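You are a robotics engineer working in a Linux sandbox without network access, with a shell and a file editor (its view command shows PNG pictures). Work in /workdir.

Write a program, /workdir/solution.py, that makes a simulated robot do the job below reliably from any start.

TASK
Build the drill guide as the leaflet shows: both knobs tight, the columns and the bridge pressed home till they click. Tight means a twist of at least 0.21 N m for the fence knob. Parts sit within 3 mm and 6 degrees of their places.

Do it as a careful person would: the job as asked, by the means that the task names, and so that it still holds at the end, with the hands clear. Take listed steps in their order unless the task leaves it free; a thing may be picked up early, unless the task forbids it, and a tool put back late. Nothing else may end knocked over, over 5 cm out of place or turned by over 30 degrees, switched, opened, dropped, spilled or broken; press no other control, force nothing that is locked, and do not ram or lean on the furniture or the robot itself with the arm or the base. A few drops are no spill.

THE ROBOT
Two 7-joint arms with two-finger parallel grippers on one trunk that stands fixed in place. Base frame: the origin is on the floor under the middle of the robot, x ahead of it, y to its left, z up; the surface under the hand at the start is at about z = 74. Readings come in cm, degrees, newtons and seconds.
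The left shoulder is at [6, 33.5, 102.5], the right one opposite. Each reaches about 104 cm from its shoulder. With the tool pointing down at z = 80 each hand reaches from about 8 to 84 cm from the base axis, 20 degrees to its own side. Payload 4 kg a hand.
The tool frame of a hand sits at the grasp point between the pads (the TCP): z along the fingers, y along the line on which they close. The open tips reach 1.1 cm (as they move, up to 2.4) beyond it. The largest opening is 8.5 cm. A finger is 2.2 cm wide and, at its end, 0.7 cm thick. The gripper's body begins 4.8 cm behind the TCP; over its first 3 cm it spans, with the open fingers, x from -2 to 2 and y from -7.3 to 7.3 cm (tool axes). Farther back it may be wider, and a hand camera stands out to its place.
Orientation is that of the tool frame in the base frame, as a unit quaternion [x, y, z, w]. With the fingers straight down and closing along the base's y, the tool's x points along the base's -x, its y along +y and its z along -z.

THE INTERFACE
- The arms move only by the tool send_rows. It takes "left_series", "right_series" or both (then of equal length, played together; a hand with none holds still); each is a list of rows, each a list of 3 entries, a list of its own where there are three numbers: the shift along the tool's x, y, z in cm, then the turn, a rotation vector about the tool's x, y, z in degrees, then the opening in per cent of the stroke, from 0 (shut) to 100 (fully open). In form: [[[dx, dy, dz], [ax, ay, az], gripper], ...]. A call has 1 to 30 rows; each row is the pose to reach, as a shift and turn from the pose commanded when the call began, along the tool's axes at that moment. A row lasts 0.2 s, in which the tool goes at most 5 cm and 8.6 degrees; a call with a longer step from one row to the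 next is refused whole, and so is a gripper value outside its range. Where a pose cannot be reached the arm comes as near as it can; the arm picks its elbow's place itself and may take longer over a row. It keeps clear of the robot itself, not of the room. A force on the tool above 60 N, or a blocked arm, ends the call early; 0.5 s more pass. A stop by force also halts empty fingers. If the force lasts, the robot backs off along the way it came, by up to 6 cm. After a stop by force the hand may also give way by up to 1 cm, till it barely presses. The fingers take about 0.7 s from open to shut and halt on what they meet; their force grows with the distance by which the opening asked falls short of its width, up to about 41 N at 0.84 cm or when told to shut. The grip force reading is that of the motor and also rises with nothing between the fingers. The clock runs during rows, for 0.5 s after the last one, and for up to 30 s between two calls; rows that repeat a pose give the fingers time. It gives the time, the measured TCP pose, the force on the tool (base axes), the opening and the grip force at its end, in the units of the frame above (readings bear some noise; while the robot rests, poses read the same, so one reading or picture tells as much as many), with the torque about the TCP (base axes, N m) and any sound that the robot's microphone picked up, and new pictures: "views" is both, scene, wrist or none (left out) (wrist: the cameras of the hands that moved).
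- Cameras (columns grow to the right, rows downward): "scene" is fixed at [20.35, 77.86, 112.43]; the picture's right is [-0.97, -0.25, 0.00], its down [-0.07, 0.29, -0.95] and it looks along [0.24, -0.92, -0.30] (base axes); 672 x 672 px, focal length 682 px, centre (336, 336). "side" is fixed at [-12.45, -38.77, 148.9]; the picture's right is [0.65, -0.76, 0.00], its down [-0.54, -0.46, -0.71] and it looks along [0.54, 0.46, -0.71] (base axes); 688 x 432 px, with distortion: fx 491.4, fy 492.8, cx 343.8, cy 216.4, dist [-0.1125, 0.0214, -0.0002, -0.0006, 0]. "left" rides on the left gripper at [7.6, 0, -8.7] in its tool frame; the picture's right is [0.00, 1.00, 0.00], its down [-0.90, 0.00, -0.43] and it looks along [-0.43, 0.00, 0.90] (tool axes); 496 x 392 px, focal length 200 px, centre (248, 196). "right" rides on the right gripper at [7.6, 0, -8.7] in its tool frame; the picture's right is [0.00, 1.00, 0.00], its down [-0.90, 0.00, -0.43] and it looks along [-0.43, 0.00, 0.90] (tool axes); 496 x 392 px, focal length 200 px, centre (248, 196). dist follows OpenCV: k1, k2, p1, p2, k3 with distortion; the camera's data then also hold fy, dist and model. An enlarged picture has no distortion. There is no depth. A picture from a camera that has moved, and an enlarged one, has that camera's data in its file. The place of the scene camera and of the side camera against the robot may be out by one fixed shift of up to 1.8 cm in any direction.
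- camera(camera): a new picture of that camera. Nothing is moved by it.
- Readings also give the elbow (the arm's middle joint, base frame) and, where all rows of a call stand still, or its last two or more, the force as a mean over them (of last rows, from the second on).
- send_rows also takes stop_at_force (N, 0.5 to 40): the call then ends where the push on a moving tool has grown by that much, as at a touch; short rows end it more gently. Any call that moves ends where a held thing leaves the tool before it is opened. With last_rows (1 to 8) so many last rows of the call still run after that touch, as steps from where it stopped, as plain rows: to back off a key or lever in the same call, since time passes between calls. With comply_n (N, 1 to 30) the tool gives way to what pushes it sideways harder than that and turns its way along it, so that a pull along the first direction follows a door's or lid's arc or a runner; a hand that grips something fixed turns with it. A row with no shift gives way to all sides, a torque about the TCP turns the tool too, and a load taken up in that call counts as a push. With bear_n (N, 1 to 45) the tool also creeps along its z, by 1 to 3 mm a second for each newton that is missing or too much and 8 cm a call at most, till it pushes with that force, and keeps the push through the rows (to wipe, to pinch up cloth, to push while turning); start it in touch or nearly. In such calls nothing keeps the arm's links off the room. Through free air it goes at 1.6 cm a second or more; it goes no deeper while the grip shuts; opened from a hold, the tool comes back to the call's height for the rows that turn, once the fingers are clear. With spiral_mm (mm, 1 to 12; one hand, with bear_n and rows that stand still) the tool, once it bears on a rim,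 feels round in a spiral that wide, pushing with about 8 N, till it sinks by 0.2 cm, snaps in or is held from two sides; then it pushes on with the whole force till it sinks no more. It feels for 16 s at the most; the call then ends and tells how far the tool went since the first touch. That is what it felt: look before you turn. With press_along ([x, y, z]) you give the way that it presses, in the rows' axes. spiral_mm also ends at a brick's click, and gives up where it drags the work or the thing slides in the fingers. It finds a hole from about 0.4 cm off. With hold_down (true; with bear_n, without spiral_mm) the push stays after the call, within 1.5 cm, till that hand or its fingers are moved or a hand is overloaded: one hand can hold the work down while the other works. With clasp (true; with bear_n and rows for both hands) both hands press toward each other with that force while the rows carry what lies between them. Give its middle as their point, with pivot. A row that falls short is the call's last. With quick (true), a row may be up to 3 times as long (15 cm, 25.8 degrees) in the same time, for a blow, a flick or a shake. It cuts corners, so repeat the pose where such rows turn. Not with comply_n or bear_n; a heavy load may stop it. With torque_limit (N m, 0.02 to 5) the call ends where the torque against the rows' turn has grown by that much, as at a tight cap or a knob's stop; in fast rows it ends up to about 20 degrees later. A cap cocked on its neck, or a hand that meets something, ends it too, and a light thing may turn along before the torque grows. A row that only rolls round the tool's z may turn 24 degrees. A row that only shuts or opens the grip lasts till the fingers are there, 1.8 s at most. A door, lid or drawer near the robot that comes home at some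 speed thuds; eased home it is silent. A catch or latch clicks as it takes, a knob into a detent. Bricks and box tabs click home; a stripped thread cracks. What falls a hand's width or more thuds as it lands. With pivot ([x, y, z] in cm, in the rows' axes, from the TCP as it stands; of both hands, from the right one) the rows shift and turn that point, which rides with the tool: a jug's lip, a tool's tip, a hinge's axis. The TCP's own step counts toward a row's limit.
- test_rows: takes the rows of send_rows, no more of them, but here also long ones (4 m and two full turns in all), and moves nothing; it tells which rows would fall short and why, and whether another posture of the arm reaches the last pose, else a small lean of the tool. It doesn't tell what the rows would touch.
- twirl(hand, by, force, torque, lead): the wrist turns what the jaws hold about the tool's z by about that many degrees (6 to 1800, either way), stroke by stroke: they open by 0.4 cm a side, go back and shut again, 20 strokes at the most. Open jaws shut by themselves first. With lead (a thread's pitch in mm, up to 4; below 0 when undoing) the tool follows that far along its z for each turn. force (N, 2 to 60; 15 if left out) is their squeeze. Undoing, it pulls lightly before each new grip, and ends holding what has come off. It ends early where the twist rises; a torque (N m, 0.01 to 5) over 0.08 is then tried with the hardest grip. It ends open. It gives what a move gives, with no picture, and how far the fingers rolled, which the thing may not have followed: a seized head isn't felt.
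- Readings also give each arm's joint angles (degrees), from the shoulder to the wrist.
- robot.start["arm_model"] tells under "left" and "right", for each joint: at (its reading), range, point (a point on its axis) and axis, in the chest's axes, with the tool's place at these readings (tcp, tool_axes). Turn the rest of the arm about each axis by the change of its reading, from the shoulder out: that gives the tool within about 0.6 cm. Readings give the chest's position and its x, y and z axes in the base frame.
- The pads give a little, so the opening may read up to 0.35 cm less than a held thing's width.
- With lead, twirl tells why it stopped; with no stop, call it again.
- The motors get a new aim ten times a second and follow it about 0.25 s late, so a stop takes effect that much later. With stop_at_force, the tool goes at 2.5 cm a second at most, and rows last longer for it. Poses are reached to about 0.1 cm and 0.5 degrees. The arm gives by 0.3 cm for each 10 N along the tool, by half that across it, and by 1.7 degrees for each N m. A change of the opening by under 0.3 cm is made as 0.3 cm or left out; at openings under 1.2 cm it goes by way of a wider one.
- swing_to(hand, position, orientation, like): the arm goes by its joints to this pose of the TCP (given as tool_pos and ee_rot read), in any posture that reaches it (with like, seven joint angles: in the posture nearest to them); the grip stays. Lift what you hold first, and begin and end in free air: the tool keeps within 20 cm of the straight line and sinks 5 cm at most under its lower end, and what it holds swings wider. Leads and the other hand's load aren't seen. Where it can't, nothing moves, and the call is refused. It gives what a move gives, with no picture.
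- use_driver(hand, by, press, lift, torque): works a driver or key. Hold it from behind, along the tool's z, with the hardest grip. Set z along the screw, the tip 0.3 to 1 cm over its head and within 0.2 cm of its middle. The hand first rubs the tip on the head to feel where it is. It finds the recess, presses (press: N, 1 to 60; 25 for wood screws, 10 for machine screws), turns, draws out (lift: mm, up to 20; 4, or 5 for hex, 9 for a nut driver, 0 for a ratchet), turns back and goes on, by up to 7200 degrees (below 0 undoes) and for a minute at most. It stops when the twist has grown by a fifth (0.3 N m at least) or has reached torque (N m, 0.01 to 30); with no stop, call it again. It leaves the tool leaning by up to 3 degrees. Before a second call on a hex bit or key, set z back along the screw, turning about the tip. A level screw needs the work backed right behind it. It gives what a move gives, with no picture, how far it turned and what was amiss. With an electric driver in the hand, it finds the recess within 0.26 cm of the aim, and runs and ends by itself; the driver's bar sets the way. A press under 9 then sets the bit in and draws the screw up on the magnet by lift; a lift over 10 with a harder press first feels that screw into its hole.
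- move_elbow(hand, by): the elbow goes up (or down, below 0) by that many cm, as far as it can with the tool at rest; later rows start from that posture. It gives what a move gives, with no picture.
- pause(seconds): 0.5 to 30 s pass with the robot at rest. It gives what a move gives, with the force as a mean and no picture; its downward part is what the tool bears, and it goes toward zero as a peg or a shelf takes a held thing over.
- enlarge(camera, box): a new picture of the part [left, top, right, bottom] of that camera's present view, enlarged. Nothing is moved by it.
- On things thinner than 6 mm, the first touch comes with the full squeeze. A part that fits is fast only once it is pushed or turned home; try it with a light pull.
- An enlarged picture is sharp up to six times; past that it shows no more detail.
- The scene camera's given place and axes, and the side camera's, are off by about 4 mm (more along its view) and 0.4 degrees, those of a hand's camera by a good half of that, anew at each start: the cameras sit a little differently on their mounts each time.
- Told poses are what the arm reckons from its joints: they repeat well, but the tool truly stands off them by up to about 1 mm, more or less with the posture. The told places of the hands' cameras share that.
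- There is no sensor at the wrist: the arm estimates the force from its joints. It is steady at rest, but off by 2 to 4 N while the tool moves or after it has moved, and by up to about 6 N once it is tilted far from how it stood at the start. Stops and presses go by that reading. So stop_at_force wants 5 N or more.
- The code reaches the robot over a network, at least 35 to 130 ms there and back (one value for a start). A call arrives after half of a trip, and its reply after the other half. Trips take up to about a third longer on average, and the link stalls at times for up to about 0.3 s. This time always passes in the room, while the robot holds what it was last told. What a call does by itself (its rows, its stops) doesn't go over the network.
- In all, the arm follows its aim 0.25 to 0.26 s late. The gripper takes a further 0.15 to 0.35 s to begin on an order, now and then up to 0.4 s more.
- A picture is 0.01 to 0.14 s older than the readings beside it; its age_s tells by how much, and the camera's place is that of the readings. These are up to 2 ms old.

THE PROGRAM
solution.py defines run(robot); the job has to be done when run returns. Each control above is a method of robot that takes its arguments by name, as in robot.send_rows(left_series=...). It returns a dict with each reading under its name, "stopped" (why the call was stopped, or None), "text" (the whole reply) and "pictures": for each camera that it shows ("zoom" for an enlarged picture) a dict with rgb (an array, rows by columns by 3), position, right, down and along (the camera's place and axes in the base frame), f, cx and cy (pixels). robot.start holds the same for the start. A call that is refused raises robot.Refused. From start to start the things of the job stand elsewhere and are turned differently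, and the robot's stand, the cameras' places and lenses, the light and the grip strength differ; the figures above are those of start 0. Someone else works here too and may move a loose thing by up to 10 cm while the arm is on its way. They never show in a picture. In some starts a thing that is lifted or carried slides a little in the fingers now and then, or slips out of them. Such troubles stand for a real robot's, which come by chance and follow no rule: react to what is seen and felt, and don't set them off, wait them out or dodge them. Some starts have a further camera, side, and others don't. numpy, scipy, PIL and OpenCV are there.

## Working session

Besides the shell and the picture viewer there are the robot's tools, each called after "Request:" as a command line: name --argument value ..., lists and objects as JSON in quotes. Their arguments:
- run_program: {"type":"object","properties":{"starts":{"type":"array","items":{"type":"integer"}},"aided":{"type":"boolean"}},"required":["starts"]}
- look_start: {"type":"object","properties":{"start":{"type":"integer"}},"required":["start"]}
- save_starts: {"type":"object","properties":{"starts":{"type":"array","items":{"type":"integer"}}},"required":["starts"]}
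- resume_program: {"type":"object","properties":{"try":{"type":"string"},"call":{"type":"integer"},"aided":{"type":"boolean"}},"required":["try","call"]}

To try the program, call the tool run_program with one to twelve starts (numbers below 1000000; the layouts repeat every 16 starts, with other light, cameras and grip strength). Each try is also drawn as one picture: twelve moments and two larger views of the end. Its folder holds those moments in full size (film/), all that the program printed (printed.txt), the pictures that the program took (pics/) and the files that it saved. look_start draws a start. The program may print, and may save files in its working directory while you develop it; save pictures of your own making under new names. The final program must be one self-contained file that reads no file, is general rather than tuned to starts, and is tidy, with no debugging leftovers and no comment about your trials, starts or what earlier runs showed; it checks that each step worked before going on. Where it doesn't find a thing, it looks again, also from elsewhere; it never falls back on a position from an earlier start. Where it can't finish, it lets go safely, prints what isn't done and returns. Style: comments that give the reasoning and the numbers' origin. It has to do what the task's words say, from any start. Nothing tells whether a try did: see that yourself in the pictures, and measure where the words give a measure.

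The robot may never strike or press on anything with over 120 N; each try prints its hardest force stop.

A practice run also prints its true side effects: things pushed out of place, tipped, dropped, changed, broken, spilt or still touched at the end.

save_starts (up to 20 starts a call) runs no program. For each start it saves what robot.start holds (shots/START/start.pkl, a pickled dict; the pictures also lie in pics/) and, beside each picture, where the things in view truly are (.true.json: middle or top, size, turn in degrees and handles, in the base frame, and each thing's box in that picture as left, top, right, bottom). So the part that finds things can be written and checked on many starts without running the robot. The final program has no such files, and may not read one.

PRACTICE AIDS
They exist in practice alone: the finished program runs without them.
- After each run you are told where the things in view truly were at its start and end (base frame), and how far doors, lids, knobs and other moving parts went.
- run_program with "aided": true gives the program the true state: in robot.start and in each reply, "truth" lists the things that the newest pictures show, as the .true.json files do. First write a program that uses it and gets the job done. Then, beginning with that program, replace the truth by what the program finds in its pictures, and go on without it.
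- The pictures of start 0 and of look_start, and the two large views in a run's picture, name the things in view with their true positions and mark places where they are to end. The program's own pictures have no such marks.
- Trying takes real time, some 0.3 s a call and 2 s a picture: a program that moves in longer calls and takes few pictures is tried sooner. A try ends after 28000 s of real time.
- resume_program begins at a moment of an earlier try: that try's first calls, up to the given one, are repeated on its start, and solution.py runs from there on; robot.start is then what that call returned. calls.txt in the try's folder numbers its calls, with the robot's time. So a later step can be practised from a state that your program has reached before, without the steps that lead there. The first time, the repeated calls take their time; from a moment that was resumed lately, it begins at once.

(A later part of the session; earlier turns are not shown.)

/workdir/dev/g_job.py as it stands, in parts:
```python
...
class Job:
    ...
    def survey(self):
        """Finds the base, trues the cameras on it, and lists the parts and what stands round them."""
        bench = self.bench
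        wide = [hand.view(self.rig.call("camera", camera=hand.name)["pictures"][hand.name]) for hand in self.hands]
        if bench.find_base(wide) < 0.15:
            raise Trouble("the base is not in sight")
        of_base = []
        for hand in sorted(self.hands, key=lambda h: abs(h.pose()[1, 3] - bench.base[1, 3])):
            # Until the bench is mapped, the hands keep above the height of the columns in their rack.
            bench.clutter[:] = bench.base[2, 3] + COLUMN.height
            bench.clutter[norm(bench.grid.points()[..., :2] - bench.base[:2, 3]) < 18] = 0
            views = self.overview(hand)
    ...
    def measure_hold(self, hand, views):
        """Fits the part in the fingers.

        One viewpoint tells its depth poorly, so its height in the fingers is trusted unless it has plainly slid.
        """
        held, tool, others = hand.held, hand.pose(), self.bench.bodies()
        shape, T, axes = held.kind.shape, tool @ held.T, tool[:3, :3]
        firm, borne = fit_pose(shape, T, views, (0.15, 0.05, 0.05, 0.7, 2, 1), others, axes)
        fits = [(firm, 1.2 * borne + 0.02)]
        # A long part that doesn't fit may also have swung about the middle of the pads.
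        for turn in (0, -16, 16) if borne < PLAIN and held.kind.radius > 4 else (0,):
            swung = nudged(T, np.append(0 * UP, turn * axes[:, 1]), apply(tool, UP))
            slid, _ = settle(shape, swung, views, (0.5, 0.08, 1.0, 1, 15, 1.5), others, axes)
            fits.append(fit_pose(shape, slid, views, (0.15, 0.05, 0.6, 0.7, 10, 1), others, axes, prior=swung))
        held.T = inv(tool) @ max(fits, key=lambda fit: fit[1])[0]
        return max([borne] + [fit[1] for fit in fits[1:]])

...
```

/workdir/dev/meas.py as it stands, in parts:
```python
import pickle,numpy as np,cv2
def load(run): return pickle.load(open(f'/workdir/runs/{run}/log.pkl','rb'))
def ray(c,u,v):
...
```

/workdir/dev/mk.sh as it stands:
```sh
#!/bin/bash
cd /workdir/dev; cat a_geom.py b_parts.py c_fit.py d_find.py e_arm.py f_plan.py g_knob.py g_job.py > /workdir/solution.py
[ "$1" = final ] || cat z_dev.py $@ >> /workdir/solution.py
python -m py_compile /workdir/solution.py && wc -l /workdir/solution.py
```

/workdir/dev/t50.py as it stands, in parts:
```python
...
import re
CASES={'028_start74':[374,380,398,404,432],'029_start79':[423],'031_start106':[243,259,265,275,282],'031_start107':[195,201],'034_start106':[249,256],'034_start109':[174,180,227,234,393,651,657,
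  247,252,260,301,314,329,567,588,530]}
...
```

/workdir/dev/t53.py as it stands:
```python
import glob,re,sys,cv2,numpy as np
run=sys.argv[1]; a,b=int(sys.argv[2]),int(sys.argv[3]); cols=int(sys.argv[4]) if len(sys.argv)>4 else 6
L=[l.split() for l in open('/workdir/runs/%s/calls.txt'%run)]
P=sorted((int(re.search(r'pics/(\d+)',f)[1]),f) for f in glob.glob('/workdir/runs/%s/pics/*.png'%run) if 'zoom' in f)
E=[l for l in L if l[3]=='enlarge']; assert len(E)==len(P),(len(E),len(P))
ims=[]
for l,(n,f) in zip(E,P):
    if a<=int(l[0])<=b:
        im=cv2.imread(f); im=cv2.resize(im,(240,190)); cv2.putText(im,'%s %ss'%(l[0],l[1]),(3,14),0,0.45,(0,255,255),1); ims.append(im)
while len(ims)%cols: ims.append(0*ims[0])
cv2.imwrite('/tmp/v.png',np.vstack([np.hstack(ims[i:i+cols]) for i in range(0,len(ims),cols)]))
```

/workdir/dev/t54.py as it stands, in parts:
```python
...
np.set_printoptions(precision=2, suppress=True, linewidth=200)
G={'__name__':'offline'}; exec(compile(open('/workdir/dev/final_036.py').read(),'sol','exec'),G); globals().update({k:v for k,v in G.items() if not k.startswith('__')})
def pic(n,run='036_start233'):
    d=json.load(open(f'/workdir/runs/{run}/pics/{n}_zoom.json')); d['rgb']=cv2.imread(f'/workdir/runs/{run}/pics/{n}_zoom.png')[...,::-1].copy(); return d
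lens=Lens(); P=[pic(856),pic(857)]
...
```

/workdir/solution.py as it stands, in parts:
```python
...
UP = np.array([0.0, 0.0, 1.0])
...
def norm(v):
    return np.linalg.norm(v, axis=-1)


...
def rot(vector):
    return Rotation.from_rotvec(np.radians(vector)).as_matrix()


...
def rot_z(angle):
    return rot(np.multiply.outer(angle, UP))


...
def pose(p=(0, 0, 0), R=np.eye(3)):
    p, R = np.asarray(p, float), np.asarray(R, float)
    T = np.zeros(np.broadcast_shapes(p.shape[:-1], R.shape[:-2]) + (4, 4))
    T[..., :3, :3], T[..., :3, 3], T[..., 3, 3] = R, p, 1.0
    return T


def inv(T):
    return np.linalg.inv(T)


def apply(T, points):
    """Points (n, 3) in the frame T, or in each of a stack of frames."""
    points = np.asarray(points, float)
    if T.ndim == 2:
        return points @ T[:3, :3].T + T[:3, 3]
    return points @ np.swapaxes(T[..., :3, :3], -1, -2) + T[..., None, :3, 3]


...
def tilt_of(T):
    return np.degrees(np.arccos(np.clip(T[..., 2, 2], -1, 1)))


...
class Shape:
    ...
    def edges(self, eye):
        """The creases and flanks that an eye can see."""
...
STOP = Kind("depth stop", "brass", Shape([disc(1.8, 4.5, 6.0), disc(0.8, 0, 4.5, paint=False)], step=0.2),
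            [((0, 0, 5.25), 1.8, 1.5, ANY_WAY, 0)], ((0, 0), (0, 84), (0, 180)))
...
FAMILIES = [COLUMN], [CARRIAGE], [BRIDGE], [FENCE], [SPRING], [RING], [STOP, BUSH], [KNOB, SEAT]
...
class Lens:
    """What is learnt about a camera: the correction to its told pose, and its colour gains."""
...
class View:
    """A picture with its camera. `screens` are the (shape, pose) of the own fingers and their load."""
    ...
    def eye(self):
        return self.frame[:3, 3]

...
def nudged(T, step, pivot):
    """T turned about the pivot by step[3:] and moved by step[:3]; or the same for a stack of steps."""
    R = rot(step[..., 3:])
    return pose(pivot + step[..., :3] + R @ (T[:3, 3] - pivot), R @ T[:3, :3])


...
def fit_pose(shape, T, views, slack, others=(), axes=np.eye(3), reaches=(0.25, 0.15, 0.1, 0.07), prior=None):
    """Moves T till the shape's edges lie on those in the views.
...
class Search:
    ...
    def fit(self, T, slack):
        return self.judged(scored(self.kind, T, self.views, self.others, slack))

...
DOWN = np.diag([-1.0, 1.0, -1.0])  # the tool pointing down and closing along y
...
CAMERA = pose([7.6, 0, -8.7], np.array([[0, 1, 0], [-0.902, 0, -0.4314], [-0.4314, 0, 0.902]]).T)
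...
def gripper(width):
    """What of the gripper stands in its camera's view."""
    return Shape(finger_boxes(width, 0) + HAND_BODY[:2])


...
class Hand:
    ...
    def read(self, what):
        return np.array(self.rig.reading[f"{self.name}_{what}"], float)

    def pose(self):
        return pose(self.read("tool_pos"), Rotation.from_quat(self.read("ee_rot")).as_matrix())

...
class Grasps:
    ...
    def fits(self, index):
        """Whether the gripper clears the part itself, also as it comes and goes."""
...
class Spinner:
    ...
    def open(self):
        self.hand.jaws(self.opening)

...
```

```bash
cd /workdir/dev; export OMP_NUM_THREADS=1; mkdir -p bak5; cp [a-g]_*.py bak5/; PYTHONPATH=. python3 - <<'EOF'
s=open('g_job.py').read()
old='''        fits = [(firm, 1.2 * borne + 0.02)]
'''
new='''        fits = [(firm, 1.2 * borne + 0.02)]

        def in_sight(T):
            return len(shape.edges(apply(inv(T), views[0].eye))[0])

'''
assert s.count(old)==1; s=s.replace(old,new)
old='''            fits.append(fit_pose(shape, slid, views, (0.15, 0.05, 0.6, 0.7, 10, 1), others, axes, prior=swung))
'''
new='''            fit, share = fit_pose(shape, slid, views, (0.15, 0.05, 0.6, 0.7, 10, 1), others, axes, prior=swung)
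            # Swung end on to the camera, a rod would hide behind its head, and the head alone would make a good
            # fit. So edges that a pose puts out of sight, beyond the tenth that any turn may, count against it.
            fits.append((fit, share * min(1, in_sight(fit) / (0.9 * in_sight(firm)))))
'''
assert s.count(old)==1; s=s.replace(old,new)
open('g_job.py','w').write(s)
EOF
./mk.sh final; cp ../solution.py new_038.py; cp final_036.py ../solution.py; diff final_036.py new_038.py
cat > t55.py <<'EOF'
import json, sys, cv2, numpy as np, time, pickle, types
np.set_printoptions(precision=2, suppress=True, linewidth=200)
def load(f):
    G={'__name__':'offline'}; exec(compile(open(f).read(),'sol','exec'),G); return G
A,B=load('final_036.py'),load('new_038.py'); globals().update({k:v for k,v in B.items() if not k.startswith('__')})
def pic(n,run='036_start233'):
    d=json.load(open(f'/workdir/runs/{run}/pics/{n}_zoom.json')); d['rgb']=cv2.imread(f'/workdir/runs/{run}/pics/{n}_zoom.png')[...,::-1].copy(); return d
cases=[('233',[pic(856),pic(857)],np.eye(4))]
for run,n,m in (('031_start107',771,([0.02,0.16,0.21],[0.05,-0.16,0.04])),):
    log=pickle.load(open(f'/workdir/runs/{run}/log.pkl','rb'))[1]
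    cases.append((run,[log[k][2]['pictures']['zoom'] for k in (n-2,n-1)],pose(m[0],rot(np.array(m[1]))))); del log
rng=np.random.default_rng(1)
for name,P,mount in cases:
    res={0:[],1:[]}
    lens=Lens(); lens.mount=mount; tool=View(P[0],lens).told@inv(CAMERA); axes=tool[:3,:3]
    views=[View(p,lens,[(gripper(1.8),tool)]) for p in P]
    ref,sc=max((fit_pose(STOP.shape,pose(tool[:3,3]-z*UP),views,(0.15,0.05,0.05,0.7,2,1),[],axes) for z in np.arange(5.5,7.1,0.25)),key=lambda r:r[1])
    print(name,'ref',apply(inv(tool),ref[:3,3]),'%.2f'%sc,'tilt %.1f'%tilt_of(ref), 'edges by turn',[len(STOP.shape.edges(apply(inv(nudged(ref,np.append(0*UP,t*axes[:,1]),apply(tool,UP))),views[0].eye))[0]) for t in range(-40,41,5)])
    for k in range(30):
        step=np.append(axes@(rng.normal(size=3)*[0.2,0.03,0.4]), axes@(rng.normal(size=3)*[0.4,2.5,0]))
        T=nudged(ref,step,apply(tool,UP))
        for i,G in enumerate((A,B)):
            vs=[G['View'](p,lens,[(G['gripper'](1.8),tool)]) for p in P]
            hand=types.SimpleNamespace(held=G['Part'](G['STOP'],inv(tool)@T),pose=lambda:tool)
            job=types.SimpleNamespace(bench=types.SimpleNamespace(bodies=lambda:[]))
            G['Job'].measure_hold(job,hand,vs); R=tool@hand.held.T
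            res[i].append([norm((R[:3,3]-ref[:3,3])[:2]), np.degrees(np.arccos(min(1,R[:3,2]@ref[:3,2])))])
    for i in res:
        r=np.array(res[i]); print('  ',('old','new')[i],'turn>12:',(r[:,1]>12).sum(),'turn>5:',(r[:,1]>5).sum(),'tip>0.3:',(r[:,0]>0.3).sum(),'median tip %.2f'%np.median(r[:,0]),flush=True)
# how the count of edges in sight changes with a swing, for the other long parts
for kind in sum(FAMILIES,[]):
    if kind.radius>4:
        worst=[]
        for yaw in (0,90,180,270):
            for flip in (0,180):
                tool=pose(np.zeros(3),DOWN); eye=(tool@CAMERA)[:3,3]
                T=pose(np.zeros(3),rot_z(yaw)@rot(np.array([flip,0,0.]))); g=np.array(kind.grips[0][0],float); T[:3,3]=-UP-T[:3,:3]@g
                n=lambda t:len(kind.shape.edges(apply(inv(nudged(T,np.append(0*UP,t*tool[:3,1]),apply(tool,UP))),eye))[0])
                worst.append([n(t)/n(0) for t in (-20,-10,10,20)])
        print(kind.name,np.min(worst,0))
EOF
time python3 t55.py
```

```text
2437 /workdir/solution.py
2167a2168,2171
> 
>         def in_sight(T):
>             return len(shape.edges(apply(inv(T), views[0].eye))[0])
> 
2172c2176,2179
<             fits.append(fit_pose(shape, slid, views, (0.15, 0.05, 0.6, 0.7, 10, 1), others, axes, prior=swung))
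---
>             fit, share = fit_pose(shape, slid, views, (0.15, 0.05, 0.6, 0.7, 10, 1), others, axes, prior=swung)
>             # Swung end on to the camera, a rod would hide behind its head, and the head alone would make a good
>             # fit. So edges that a pose puts out of sight, beyond the tenth that any turn may, count against it.
>             fits.append((fit, share * min(1, in_sight(fit) / (0.9 * in_sight(firm)))))
233 ref [0.02 0.01 6.5 ] 0.62 tilt 0.4 edges by turn [32, 32, 58, 66, 66, 92, 100, 106, 106, 106, 108, 108, 114, 114, 114, 116, 116]
   old turn>12: 1 turn>5: 1 tip>0.3: 6 median tip 0.15
   new turn>12: 0 turn>5: 0 tip>0.3: 6 median tip 0.15
031_start107 ref [-5.13 -0.02  2.99] 0.37 tilt 0.6 edges by turn [114, 108, 108, 106, 106, 106, 100, 92, 66, 66, 58, 38, 38, 42, 58, 66, 66]
   old turn>12: 12 turn>5: 25 tip>0.3: 26 median tip 0.91
   new turn>12: 1 turn>5: 14 tip>0.3: 23 median tip 0.58
column [0.99 1.   0.98 0.98]
carriage [0.87 0.91 0.95 0.84]
bridge [0.87 0.96 0.98 0.96]
fence [0.9  0.86 0.92 0.94]
depth stop [0.62 0.94 1.02 1.03]
real	0m15.056s
user	0m14.687s
sys	0m0.348s
```

```bash
cd /workdir/dev; python3 - <<'EOF'
s=open('g_job.py').read()
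old='''            # Swung end on to the camera, a rod would hide behind its head, and the head alone would make a good
            # fit. So edges that a pose puts out of sight, beyond the tenth that any turn may, count against it.
'''
new='''            # Swung end on to the camera, a rod would hide behind its head, and the head alone would fit well.
            # So a pose loses by the edges that it puts out of sight, past the tenth that any swing may hide.
'''
assert s.count(old)==1; open('g_job.py','w').write(s.replace(old,new))
EOF
./mk.sh final; cp ../solution.py new_038.py; sed -n 2159,2183p ../solution.py
```

```text
2437 /workdir/solution.py
    def measure_hold(self, hand, views):
        """Fits the part in the fingers.

        One viewpoint tells its depth poorly, so its height in the fingers is trusted unless it has plainly slid.
        """
        held, tool, others = hand.held, hand.pose(), self.bench.bodies()
        shape, T, axes = held.kind.shape, tool @ held.T, tool[:3, :3]
        firm, borne = fit_pose(shape, T, views, (0.15, 0.05, 0.05, 0.7, 2, 1), others, axes)
        fits = [(firm, 1.2 * borne + 0.02)]

        def in_sight(T):
            return len(shape.edges(apply(inv(T), views[0].eye))[0])

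        # A long part that doesn't fit may also have swung about the middle of the pads.
        for turn in (0, -16, 16) if borne < PLAIN and held.kind.radius > 4 else (0,):
            swung = nudged(T, np.append(0 * UP, turn * axes[:, 1]), apply(tool, UP))
            slid, _ = settle(shape, swung, views, (0.5, 0.08, 1.0, 1, 15, 1.5), others, axes)
            fit, share = fit_pose(shape, slid, views, (0.15, 0.05, 0.6, 0.7, 10, 1), others, axes, prior=swung)
            # Swung end on to the camera, a rod would hide behind its head, and the head alone would fit well.
            # So a pose loses by the edges that it puts out of sight, past the tenth that any swing may hide.
            fits.append((fit, share * min(1, in_sight(fit) / (0.9 * in_sight(firm)))))
        held.T = inv(tool) @ max(fits, key=lambda fit: fit[1])[0]
        return max([borne] + [fit[1] for fit in fits[1:]])

    def let_go(self, hand, T):
```

Request:
run_program --starts '[310,313,315,317,318]'

```text
start 310: the program ran to its end; ended at 1087 s after 607 calls; force stops 0; side effects: none; picture: runs/038_start310/film.png
truly, at the start (base frame, cm): drill bush middle [29.3, 11.9, 76.4], turned 75.0 degrees; edge fence middle [29.2, 1.2, 76.5], turned 89.0 degrees; spring seat middle [32.0, 29.9, 75.7], turned 173.0 degrees; return spring middle [44.7, 24.9, 78.2], turned 2.0 degrees; spring seat middle [28.8, 23.0, 75.7], turned 50.0 degrees; return spring middle [42.0, 19.4, 78.2], turned -125.0 degrees; guide carriage middle [53.5, -15.4, 80.6], turned -121.0 degrees; depth stop middle [24.3, -17.6, 78.2], turned 105.0 degrees; stop ring middle [51.5, 11.3, 75.8], turned -175.0 degrees; fence knob middle [22.6, 9.6, 76.2], turned -3.0 degrees; guide column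 middle [51.5, 27.0, 83.5], turned 90.0 degrees; fence knob middle [23.9, -4.8, 76.2], turned -70.0 degrees; guide column middle [51.5, 20.5, 83.5], turned 90.0 degrees; top bridge middle [38.8, -18.0, 76.0], turned -90.0 degrees; blue work t-shirt middle [44.9, 45.6, 79.0], its own corners (two of the hem, then the upper outer ends) [[40.6, 35.8, 74.6], [42.5, 39.0, 74.5], [48.9, 36.0, 77.4], [47.4, 36.0, 74.8]], the middle of its top edge [47.0, 51.5, 82.2], 12% lying open; guide base middle [42.5, 2.0, 77.1], turned -90.0 degrees
truly, at the end (base frame, cm): drill bush middle [44.4, 1.8, 76.4], turned 39.0 degrees; edge fence middle [38.2, 1.8, 76.5], turned -90.0 degrees; spring seat middle [44.4, 7.4, 79.5], turned -141.0 degrees; return spring middle [44.5, 7.4, 83.0], turned 149.0 degrees; spring seat middle [44.5, -3.6, 79.5], turned 159.0 degrees; return spring middle [44.5, -3.6, 83.0], turned 47.0 degrees; guide carriage middle [43.5, 1.8, 86.3], turned -89.0 degrees; depth stop middle [41.6, 4.2, 87.5], turned 39.0 degrees; stop ring middle [44.5, -3.6, 89.6], turned 39.0 degrees; fence knob middle [38.6, 5.3, 78.6], turned -131.0 degrees; guide column middle [44.4, 7.4, 84.7], turned -53.0 degrees; fence knob middle [38.6, -1.7, 78.6], turned 102.0 degrees; guide column middle [44.4, -3.6, 84.7], turned -63.0 degrees; top bridge middle [45.9, 1.9, 92.7], turned -90.0 degrees; blue work t-shirt middle [44.9, 45.6, 79.0], its own corners (two of the hem, then the upper outer ends) [[40.6, 35.8, 74.6], [42.5, 39.0, 74.5], [48.9, 36.0, 77.4], [47.4, 36.0, 74.8]], the middle of its top edge [47.0, 51.5, 82.2], 12% lying open; grey laundry tub middle [45.5, 46.0, 78.2], turned -90.0 degrees
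fence: in place
bush: in place
knob: tight at about 0.49 N m
knob: tight at about 0.53 N m
column: clicked home
column: clicked home
spring seat: in place
spring seat: in place
spring: in place
spring: in place
carriage: in place
stop ring: in place
depth stop: in place
bridge: clicked home
The drill guide is built.

start 313: the program ran to its end; ended at 1198 s after 693 calls; force stops 0; side effects: none; picture: runs/038_start313/film.png
truly, at the start (base frame, cm): drill bush middle [35.8, 31.1, 75.1], turned -92.0 degrees; edge fence middle [37.6, -3.0, 76.5], turned -90.0 degrees; spring seat middle [45.2, 25.9, 75.7], turned -27.0 degrees; return spring middle [54.2, 19.0, 78.2], turned 11.0 degrees; spring seat middle [41.6, 16.2, 75.7], turned 118.0 degrees; return spring middle [50.0, 21.1, 78.2], turned -179.0 degrees; guide carriage middle [62.9, -24.0, 80.6], turned -5.0 degrees; depth stop middle [63.3, -16.6, 78.2], turned 82.0 degrees; stop ring middle [64.1, 10.5, 75.8], turned -135.0 degrees; fence knob middle [67.1, 6.5, 75.4], turned -80.0 degrees; guide column middle [61.5, 22.0, 83.5], turned 90.0 degrees; fence knob middle [34.9, -26.0, 76.2], turned -96.0 degrees; guide column middle [61.5, 15.5, 83.5], turned 90.0 degrees; top bridge middle [48.8, -23.0, 76.0], turned -90.0 degrees; guide base middle [52.5, -3.0, 77.1], turned -90.0 degrees; guide parts board middle [49.0, -3.0, 78.0], turned -90.0 degrees
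truly, at the end (base frame, cm): drill bush middle [54.2, -3.0, 76.4], turned -62.0 degrees; edge fence middle [47.9, -2.7, 76.5], turned -92.0 degrees; spring seat middle [54.3, 2.6, 79.5], turned 85.0 degrees; return spring middle [54.0, -8.5, 83.0], turned -107.0 degrees; spring seat middle [54.0, -8.4, 79.5], turned -91.0 degrees; return spring middle [54.3, 2.6, 83.0], turned 111.0 degrees; guide carriage middle [53.3, -2.9, 86.3], turned -91.0 degrees; depth stop middle [51.3, -0.3, 87.5], turned -132.0 degrees; stop ring middle [54.0, -8.4, 89.6], turned 96.0 degrees; fence knob middle [48.3, -6.3, 78.6], turned -89.0 degrees; guide column middle [54.3, 2.6, 84.7], turned -58.0 degrees; fence knob middle [48.4, 0.7, 78.6], turned -131.0 degrees; guide column middle [54.0, -8.4, 84.7], turned -54.0 degrees; top bridge middle [55.6, -3.0, 92.7], turned -91.0 degrees; earplug box middle [47.5, -41.5, 79.1], turned -98.0 degrees; folded blue work t-shirt middle [50.4, -49.9, 76.9], turned -89.0 degrees
fence: in place
bush: the bush has left the fingers
bush: in place
knob: tight at about 0.47 N m
knob: tight at about 0.50 N m
column: clicked home
column: clicked home
spring seat: the spring seat has left the fingers
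spring seat: in place
spring seat: in place
spring: in place
spring: in place
carriage: in place
stop ring: in place
depth stop: in place
bridge: the bridge has left the fingers
bridge: clicked home
The drill guide is built.

start 315: the program ran to its end; ended at 1588 s after 831 calls; force stops 0; side effects: none; picture: runs/038_start315/film.png
truly, at the start (base frame, cm): drill bush middle [46.0, 11.0, 76.3], turned -176.0 degrees; edge fence middle [38.5, -9.2, 76.5], turned 107.0 degrees; spring seat middle [32.7, 3.7, 75.7], turned -85.0 degrees; return spring middle [52.4, 9.7, 78.2], turned 99.0 degrees; spring seat middle [51.7, 1.6, 75.7], turned 8.0 degrees; return spring middle [53.5, 5.5, 78.2], turned -90.0 degrees; guide carriage middle [64.6, -27.8, 80.6], turned 89.0 degrees; depth stop middle [33.0, -21.7, 78.2], turned -158.0 degrees; stop ring middle [38.5, 6.5, 75.8], turned -146.0 degrees; fence knob middle [41.0, -32.4, 76.2], turned 25.0 degrees; guide column middle [61.5, 12.0, 83.5], turned 90.0 degrees; fence knob middle [34.1, -35.3, 76.2], turned 54.0 degrees; guide column middle [61.5, 5.5, 83.5], turned 90.0 degrees; top bridge middle [48.8, -33.0, 76.0], turned -90.0 degrees; guide base middle [52.5, -13.0, 77.1], turned -90.0 degrees; earplug box middle [47.5, -51.5, 79.1], turned -98.0 degrees
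truly, at the end (base frame, cm): drill bush middle [57.8, -7.4, 76.4], turned -42.0 degrees; edge fence middle [52.5, -10.8, 76.5], turned -57.0 degrees; spring seat middle [54.8, -2.8, 79.5], turned -165.0 degrees; return spring middle [54.8, -2.9, 83.0], turned -19.0 degrees; spring seat middle [60.7, -12.0, 79.5], turned -80.0 degrees; return spring middle [60.7, -12.1, 83.0], turned -133.0 degrees; guide carriage middle [57.0, -7.9, 86.3], turned -57.0 degrees; depth stop middle [54.0, -6.8, 87.5], turned -171.0 degrees; stop ring middle [60.8, -12.1, 89.6], turned 91.0 degrees; fence knob middle [54.8, -13.5, 78.6], turned -129.0 degrees; guide column middle [54.8, -2.8, 84.7], turned 31.0 degrees; fence knob middle [51.0, -7.6, 78.6], turned -8.0 degrees; guide column middle [60.7, -12.1, 84.7], turned -174.0 degrees; top bridge middle [59.0, -6.6, 92.7], turned -57.0 degrees; earplug box middle [47.5, -51.5, 79.1], turned -98.0 degrees; chalk reel middle [59.5, -51.6, 79.4], turned -78.0 degrees
fence: in place
bush: the bush is no longer where it was seen
bush: in place
knob: tight at about 0.46 N m
knob: tight at about 0.52 N m
column: clicked home
column: the column is no longer where it was seen
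column: the base is no longer where it was seen
column: clicked home
spring seat: in place
spring seat: in place
spring: in place
spring: in place
carriage: in place
stop ring: in place
depth stop: in place
bridge: clicked home
The drill guide is built.

start 317: the program ran to its end; ended at 1049 s after 609 calls; force stops 0; side effects: none; picture: runs/038_start317/film.png
truly, at the start (base frame, cm): drill bush middle [54.5, 11.4, 76.3], turned -71.0 degrees; edge fence middle [37.6, -3.0, 76.5], turned -90.0 degrees; spring seat middle [57.4, 17.6, 75.7], turned 30.0 degrees; return spring middle [53.5, 22.0, 78.2], turned -90.0 degrees; spring seat middle [63.5, -1.6, 75.7], turned 154.0 degrees; return spring middle [49.5, 15.9, 78.2], turned 175.0 degrees; guide carriage middle [63.7, -15.1, 80.6], turned -99.0 degrees; depth stop middle [42.9, -22.1, 78.2], turned -12.0 degrees; stop ring middle [41.5, 23.0, 75.8], turned 92.0 degrees; fence knob middle [34.0, -21.8, 76.2], turned 91.0 degrees; guide column middle [61.5, 22.0, 83.5], turned 90.0 degrees; fence knob middle [34.7, -12.7, 76.2], turned -114.0 degrees; guide column middle [61.5, 15.5, 83.5], turned 90.0 degrees; top bridge middle [48.8, -23.0, 76.0], turned -90.0 degrees; guide base middle [52.5, -3.0, 77.1], turned -90.0 degrees; guide parts board middle [49.0, -3.0, 78.0], turned -90.0 degrees
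truly, at the end (base frame, cm): drill bush middle [54.4, -2.9, 76.4], turned 52.0 degrees; edge fence middle [48.2, -2.8, 76.5], turned -92.0 degrees; spring seat middle [54.6, 2.6, 79.5], turned 12.0 degrees; return spring middle [54.5, 2.5, 83.0], turned -81.0 degrees; spring seat middle [54.3, -8.4, 79.5], turned -8.0 degrees; return spring middle [54.3, -8.4, 83.0], turned -179.0 degrees; guide carriage middle [53.6, -2.8, 86.3], turned -92.0 degrees; depth stop middle [51.8, -0.2, 87.5], turned 134.0 degrees; stop ring middle [54.3, -8.4, 89.6], turned -92.0 degrees; fence knob middle [48.7, 0.8, 78.6], turned 42.0 degrees; guide column middle [54.6, 2.6, 84.7], turned -58.0 degrees; fence knob middle [48.5, -6.2, 78.6], turned 127.0 degrees; guide column middle [54.3, -8.4, 84.7], turned -53.0 degrees; top bridge middle [55.9, -3.0, 92.7], turned -91.0 degrees; earplug box middle [47.5, -41.5, 79.1], turned -98.0 degrees; folded blue work t-shirt middle [50.4, -49.9, 76.9], turned -89.0 degrees
fence: in place
bush: in place
knob: tight at about 0.44 N m
knob: tight at about 0.46 N m
column: clicked home
column: clicked home
spring seat: in place
spring seat: in place
spring: in place
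spring: in place
carriage: in place
stop ring: in place
depth stop: in place
bridge: clicked home
The drill guide is built.

start 318: the program ran to its end; ended at 1150 s after 660 calls; force stops 0; side effects: none; picture: runs/038_start318/film.png
truly, at the start (base frame, cm): drill bush middle [46.4, 20.9, 76.3], turned -38.0 degrees; edge fence middle [32.6, 7.0, 76.5], turned -90.0 degrees; spring seat middle [35.9, 16.8, 75.7], turned -139.0 degrees; return spring middle [46.8, 30.9, 78.2], turned -67.0 degrees; spring seat middle [57.2, 9.0, 75.7], turned 177.0 degrees; return spring middle [50.7, 29.4, 78.2], turned -156.0 degrees; guide carriage middle [56.3, -10.7, 80.6], turned 163.0 degrees; depth stop middle [28.9, -9.4, 78.2], turned -149.0 degrees; stop ring middle [29.5, 32.9, 75.8], turned 167.0 degrees; fence knob middle [33.6, -3.3, 76.2], turned 104.0 degrees; guide column middle [56.5, 32.0, 83.5], turned 90.0 degrees; fence knob middle [33.5, -14.8, 76.2], turned -158.0 degrees; guide column middle [56.5, 25.5, 83.5], turned 90.0 degrees; top bridge middle [43.8, -13.0, 76.0], turned -90.0 degrees; guide base middle [47.5, 7.0, 77.1], turned -90.0 degrees; guide parts board middle [44.0, 7.0, 78.0], turned -90.0 degrees
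truly, at the end (base frame, cm): drill bush middle [49.2, 7.2, 76.4], turned -47.0 degrees; edge fence middle [42.9, 7.2, 76.5], turned -92.0 degrees; spring seat middle [49.3, 12.7, 79.5], turned -58.0 degrees; return spring middle [49.2, 12.7, 83.0], turned 5.0 degrees; spring seat middle [49.0, 1.6, 79.5], turned -134.0 degrees; return spring middle [49.1, 1.7, 83.0], turned -149.0 degrees; guide carriage middle [48.3, 7.2, 86.3], turned -91.0 degrees; depth stop middle [46.4, 9.7, 87.5], turned 2.0 degrees; stop ring middle [49.1, 1.6, 89.6], turned -166.0 degrees; fence knob middle [43.3, 3.7, 78.6], turned -87.0 degrees; guide column middle [49.2, 12.6, 84.7], turned -55.0 degrees; fence knob middle [43.4, 10.7, 78.6], turned -5.0 degrees; guide column middle [49.0, 1.6, 84.7], turned -60.0 degrees; top bridge middle [50.6, 7.1, 92.7], turned -91.0 degrees; blue work t-shirt middle [49.9, 50.6, 79.0], its own corners (two of the hem, then the upper outer ends) [[45.6, 40.8, 74.6], [47.5, 44.0, 74.5], [53.9, 41.0, 77.4], [52.4, 41.0, 74.8]], the middle of its top edge [52.0, 56.5, 82.2], 12% lying open; grey laundry tub middle [50.5, 51.0, 78.2], turned -90.0 degrees
fence: in place
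bush: the bush is no longer where it was seen
bush: in place
knob: tight at about 0.48 N m
knob: tight at about 0.51 N m
column: clicked home
column: clicked home
spring seat: in place
spring seat: in place
spring: in place
spring: the spring has left the fingers
spring: in place
carriage: in place
stop ring: in place
depth stop: in place
bridge: clicked home
The drill guide is built.
```

View /workdir/runs/038_start315/film.png

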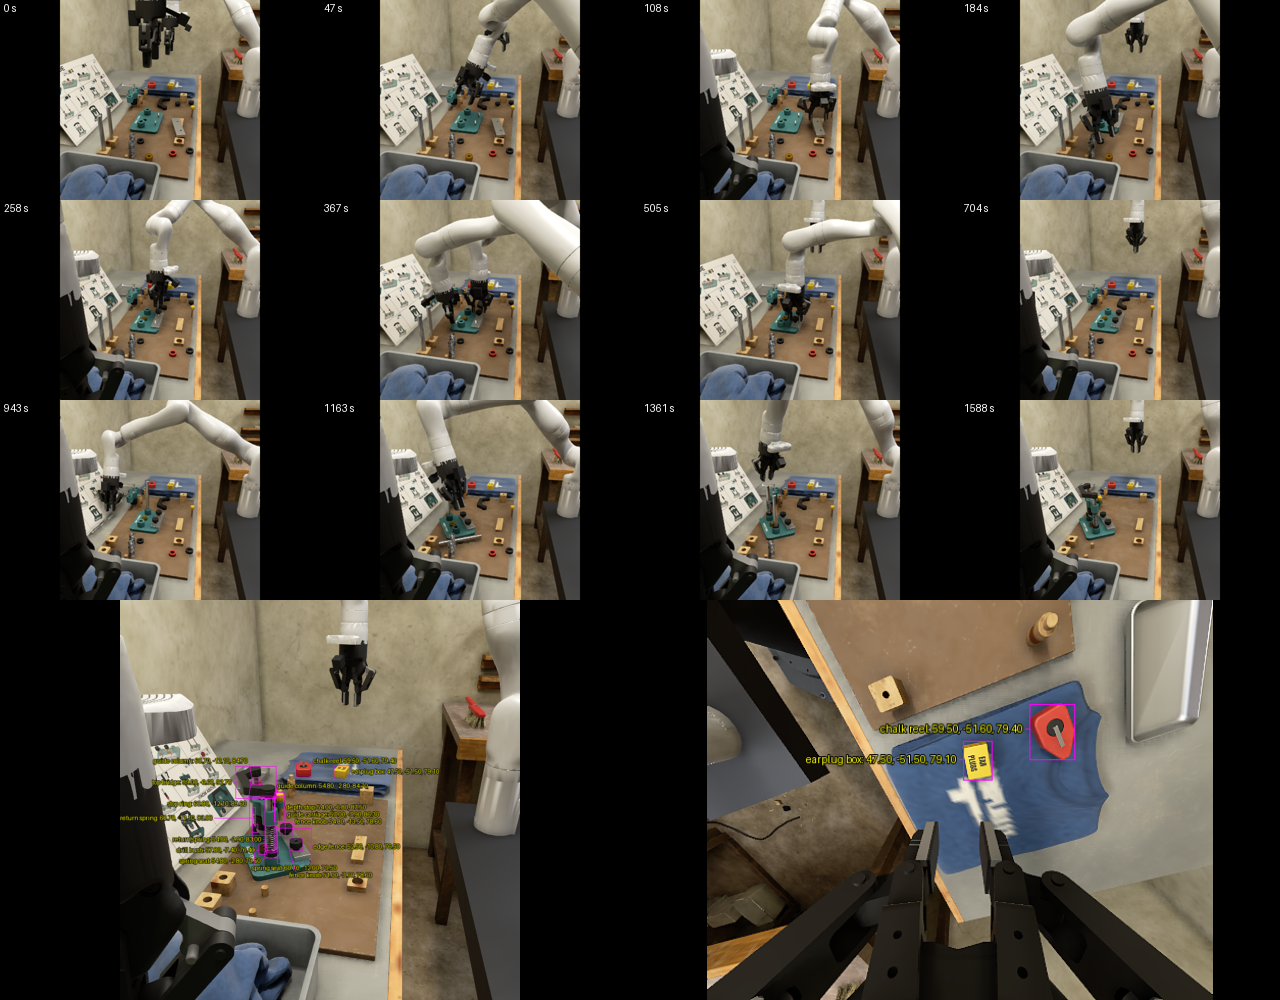

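```bash
cd /workdir; ls runs/038_start315/film; awk '$4!="send_rows" && $4!="enlarge"{print}' runs/038_start315/calls.txt | head -30; grep -c . runs/038_start315/calls.txt; awk '$4=="enlarge"{printf "%s:%s ", $1,$2}' runs/038_start315/calls.txt
```

```text
00_0s.png
01_47s.png
02_108s.png
03_184s.png
04_258s.png
05_367s.png
06_505s.png
07_704s.png
08_943s.png
09_1163s.png
10_1361s.png
11_1588s.png
1 0.1 s camera
2 0.2 s camera
268 469.1 s move_elbow
391 669.4 s move_elbow
594 1123.3 s move_elbow
769 1492.0 s move_elbow
831
5:8.4 6:8.5 7:8.6 9:12.1 10:12.2 11:12.3 13:15.9 14:16.0 15:16.1 17:18.8 19:24.2 22:31.2 23:31.3 24:31.4 26:35.0 27:35.1 28:35.2 30:38.8 31:38.9 32:39.0 34:41.8 36:47.2 41:90.5 43:95.7 47:106.5 53:119.2 54:119.3 61:128.5 64:138.7 66:142.9 68:146.8 71:154.7 73:159.9 76:168.1 78:172.3 80:174.8 82:180.4 84:184.6 86:193.6 92:203.8 93:203.9 102:220.8 104:223.4 106:227.6 108:230.4 114:241.5 115:241.6 123:251.0 256:446.4 258:449.3 260:453.5 262:457.7 270:470.2 271:470.4 278:478.9 393:670.5 395:673.7 397:678.9 399:684.1 401:689.7 403:692.9 407:709.6 413:718.2 414:718.3 424:734.2 427:741.8 429:747.3 431:751.1 433:756.2 435:759.4 437:765.0 439:770.6 441:774.7 443:780.0 445:785.6 447:788.7 449:790.8 451:797.0 453:800.6 455:805.8 457:808.1 459:815.1 465:826.2 466:826.4 473:836.3 475:837.8 477:843.4 479:846.5 481:848.8 483:855.5 485:859.2 487:864.4 489:867.0 492:879.4 494:884.5 496:887.7 498:893.4 500:898.6 502:901.8 504:906.4 507:914.8 509:942.8 511:946.2 513:951.3 515:954.0 518:961.8 520:963.4 523:971.2 525:973.4 527:982.4 533:992.6 539:1001.1 541:1006.2 543:1010.7 545:1015.8 548:1024.2 550:1031.1 556:1040.9 557:1041.0 559:1045.8 566:1056.8 568:1062.6 570:1064.6 572:1070.8 574:1079.5 576:1084.7 578:1089.2 580:1094.0 583:1101.7 585:1107.7 596:1124.4 597:1124.5 604:1136.8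 606:1138.7 608:1143.5 610:1147.0 612:1148.8 614:1153.9 616:1157.7 618:1163.2 620:1166.4 623:1180.1 630:1193.3 631:1193.4 642:1211.2 650:1225.4 653:1233.9 656:1260.5 662:1270.9 663:1271.0 670:1283.7 672:1287.1 674:1291.5 676:1296.1 682:1306.0 683:1306.2 690:1317.1 692:1320.1 694:1326.0 696:1333.0 702:1342.2 703:1342.3 710:1355.5 712:1356.9 714:1360.8 716:1366.4 718:1370.0 720:1374.7 722:1379.2 728:1389.8 729:1389.9 736:1403.5 738:1407.1 740:1412.2 742:1418.5 749:1432.6 750:1432.7 757:1445.6 759:1449.1 761:1453.3 763:1479.7 771:1493.1 772:1493.2 779:1505.0 781:1507.4 784:1513.9 786:1517.1 789:1521.8 791:1526.9 793:1529.7 799:1539.0 800:1539.1 807:1549.3 809:1552.6 811:1557.8 813:1560.5 819:1570.2 820:1570.3 830:1583.8 
```

```bash
cd /workdir; export OMP_NUM_THREADS=1; python3 dev/t53.py 038_start315 393 585 9; sed -n '520,570p' runs/038_start315/calls.txt | tr '\n' ';'
```

```text
520 963.4 s enlarge;521 970.1 s send_rows;522 971.1 s send_rows;523 971.2 s enlarge;524 973.3 s send_rows;525 973.4 s enlarge;526 982.3 s send_rows;527 982.4 s enlarge;528 983.4 s send_rows;529 985.6 s send_rows;530 986.8 s send_rows;531 987.8 s send_rows;532 992.5 s send_rows;533 992.6 s enlarge;534 993.7 s send_rows;535 995.9 s send_rows;536 997.5 s send_rows;537 998.6 s send_rows;538 1001.0 s send_rows;539 1001.1 s enlarge;540 1006.1 s send_rows;541 1006.2 s enlarge;542 1010.6 s send_rows;543 1010.7 s enlarge;544 1015.7 s send_rows;545 1015.8 s enlarge;546 1022.5 s send_rows;547 1024.1 s send_rows;548 1024.2 s enlarge;549 1031.0 s send_rows;550 1031.1 s enlarge;551 1032.2 s send_rows;552 1034.4 s send_rows;553 1035.8 s send_rows;554 1036.8 s send_rows;555 1040.8 s send_rows;556 1040.9 s enlarge;557 1041.0 s enlarge;558 1045.7 s send_rows;559 1045.8 s enlarge;560 1046.8 s send_rows;561 1048.9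 s send_rows;562 1050.1 s send_rows;563 1051.3 s send_rows;564 1052.3 s send_rows;565 1056.7 s send_rows;566 1056.8 s enlarge;567 1062.5 s send_rows;568 1062.6 s enlarge;569 1064.5 s send_rows;570 1064.6 s enlarge;
```

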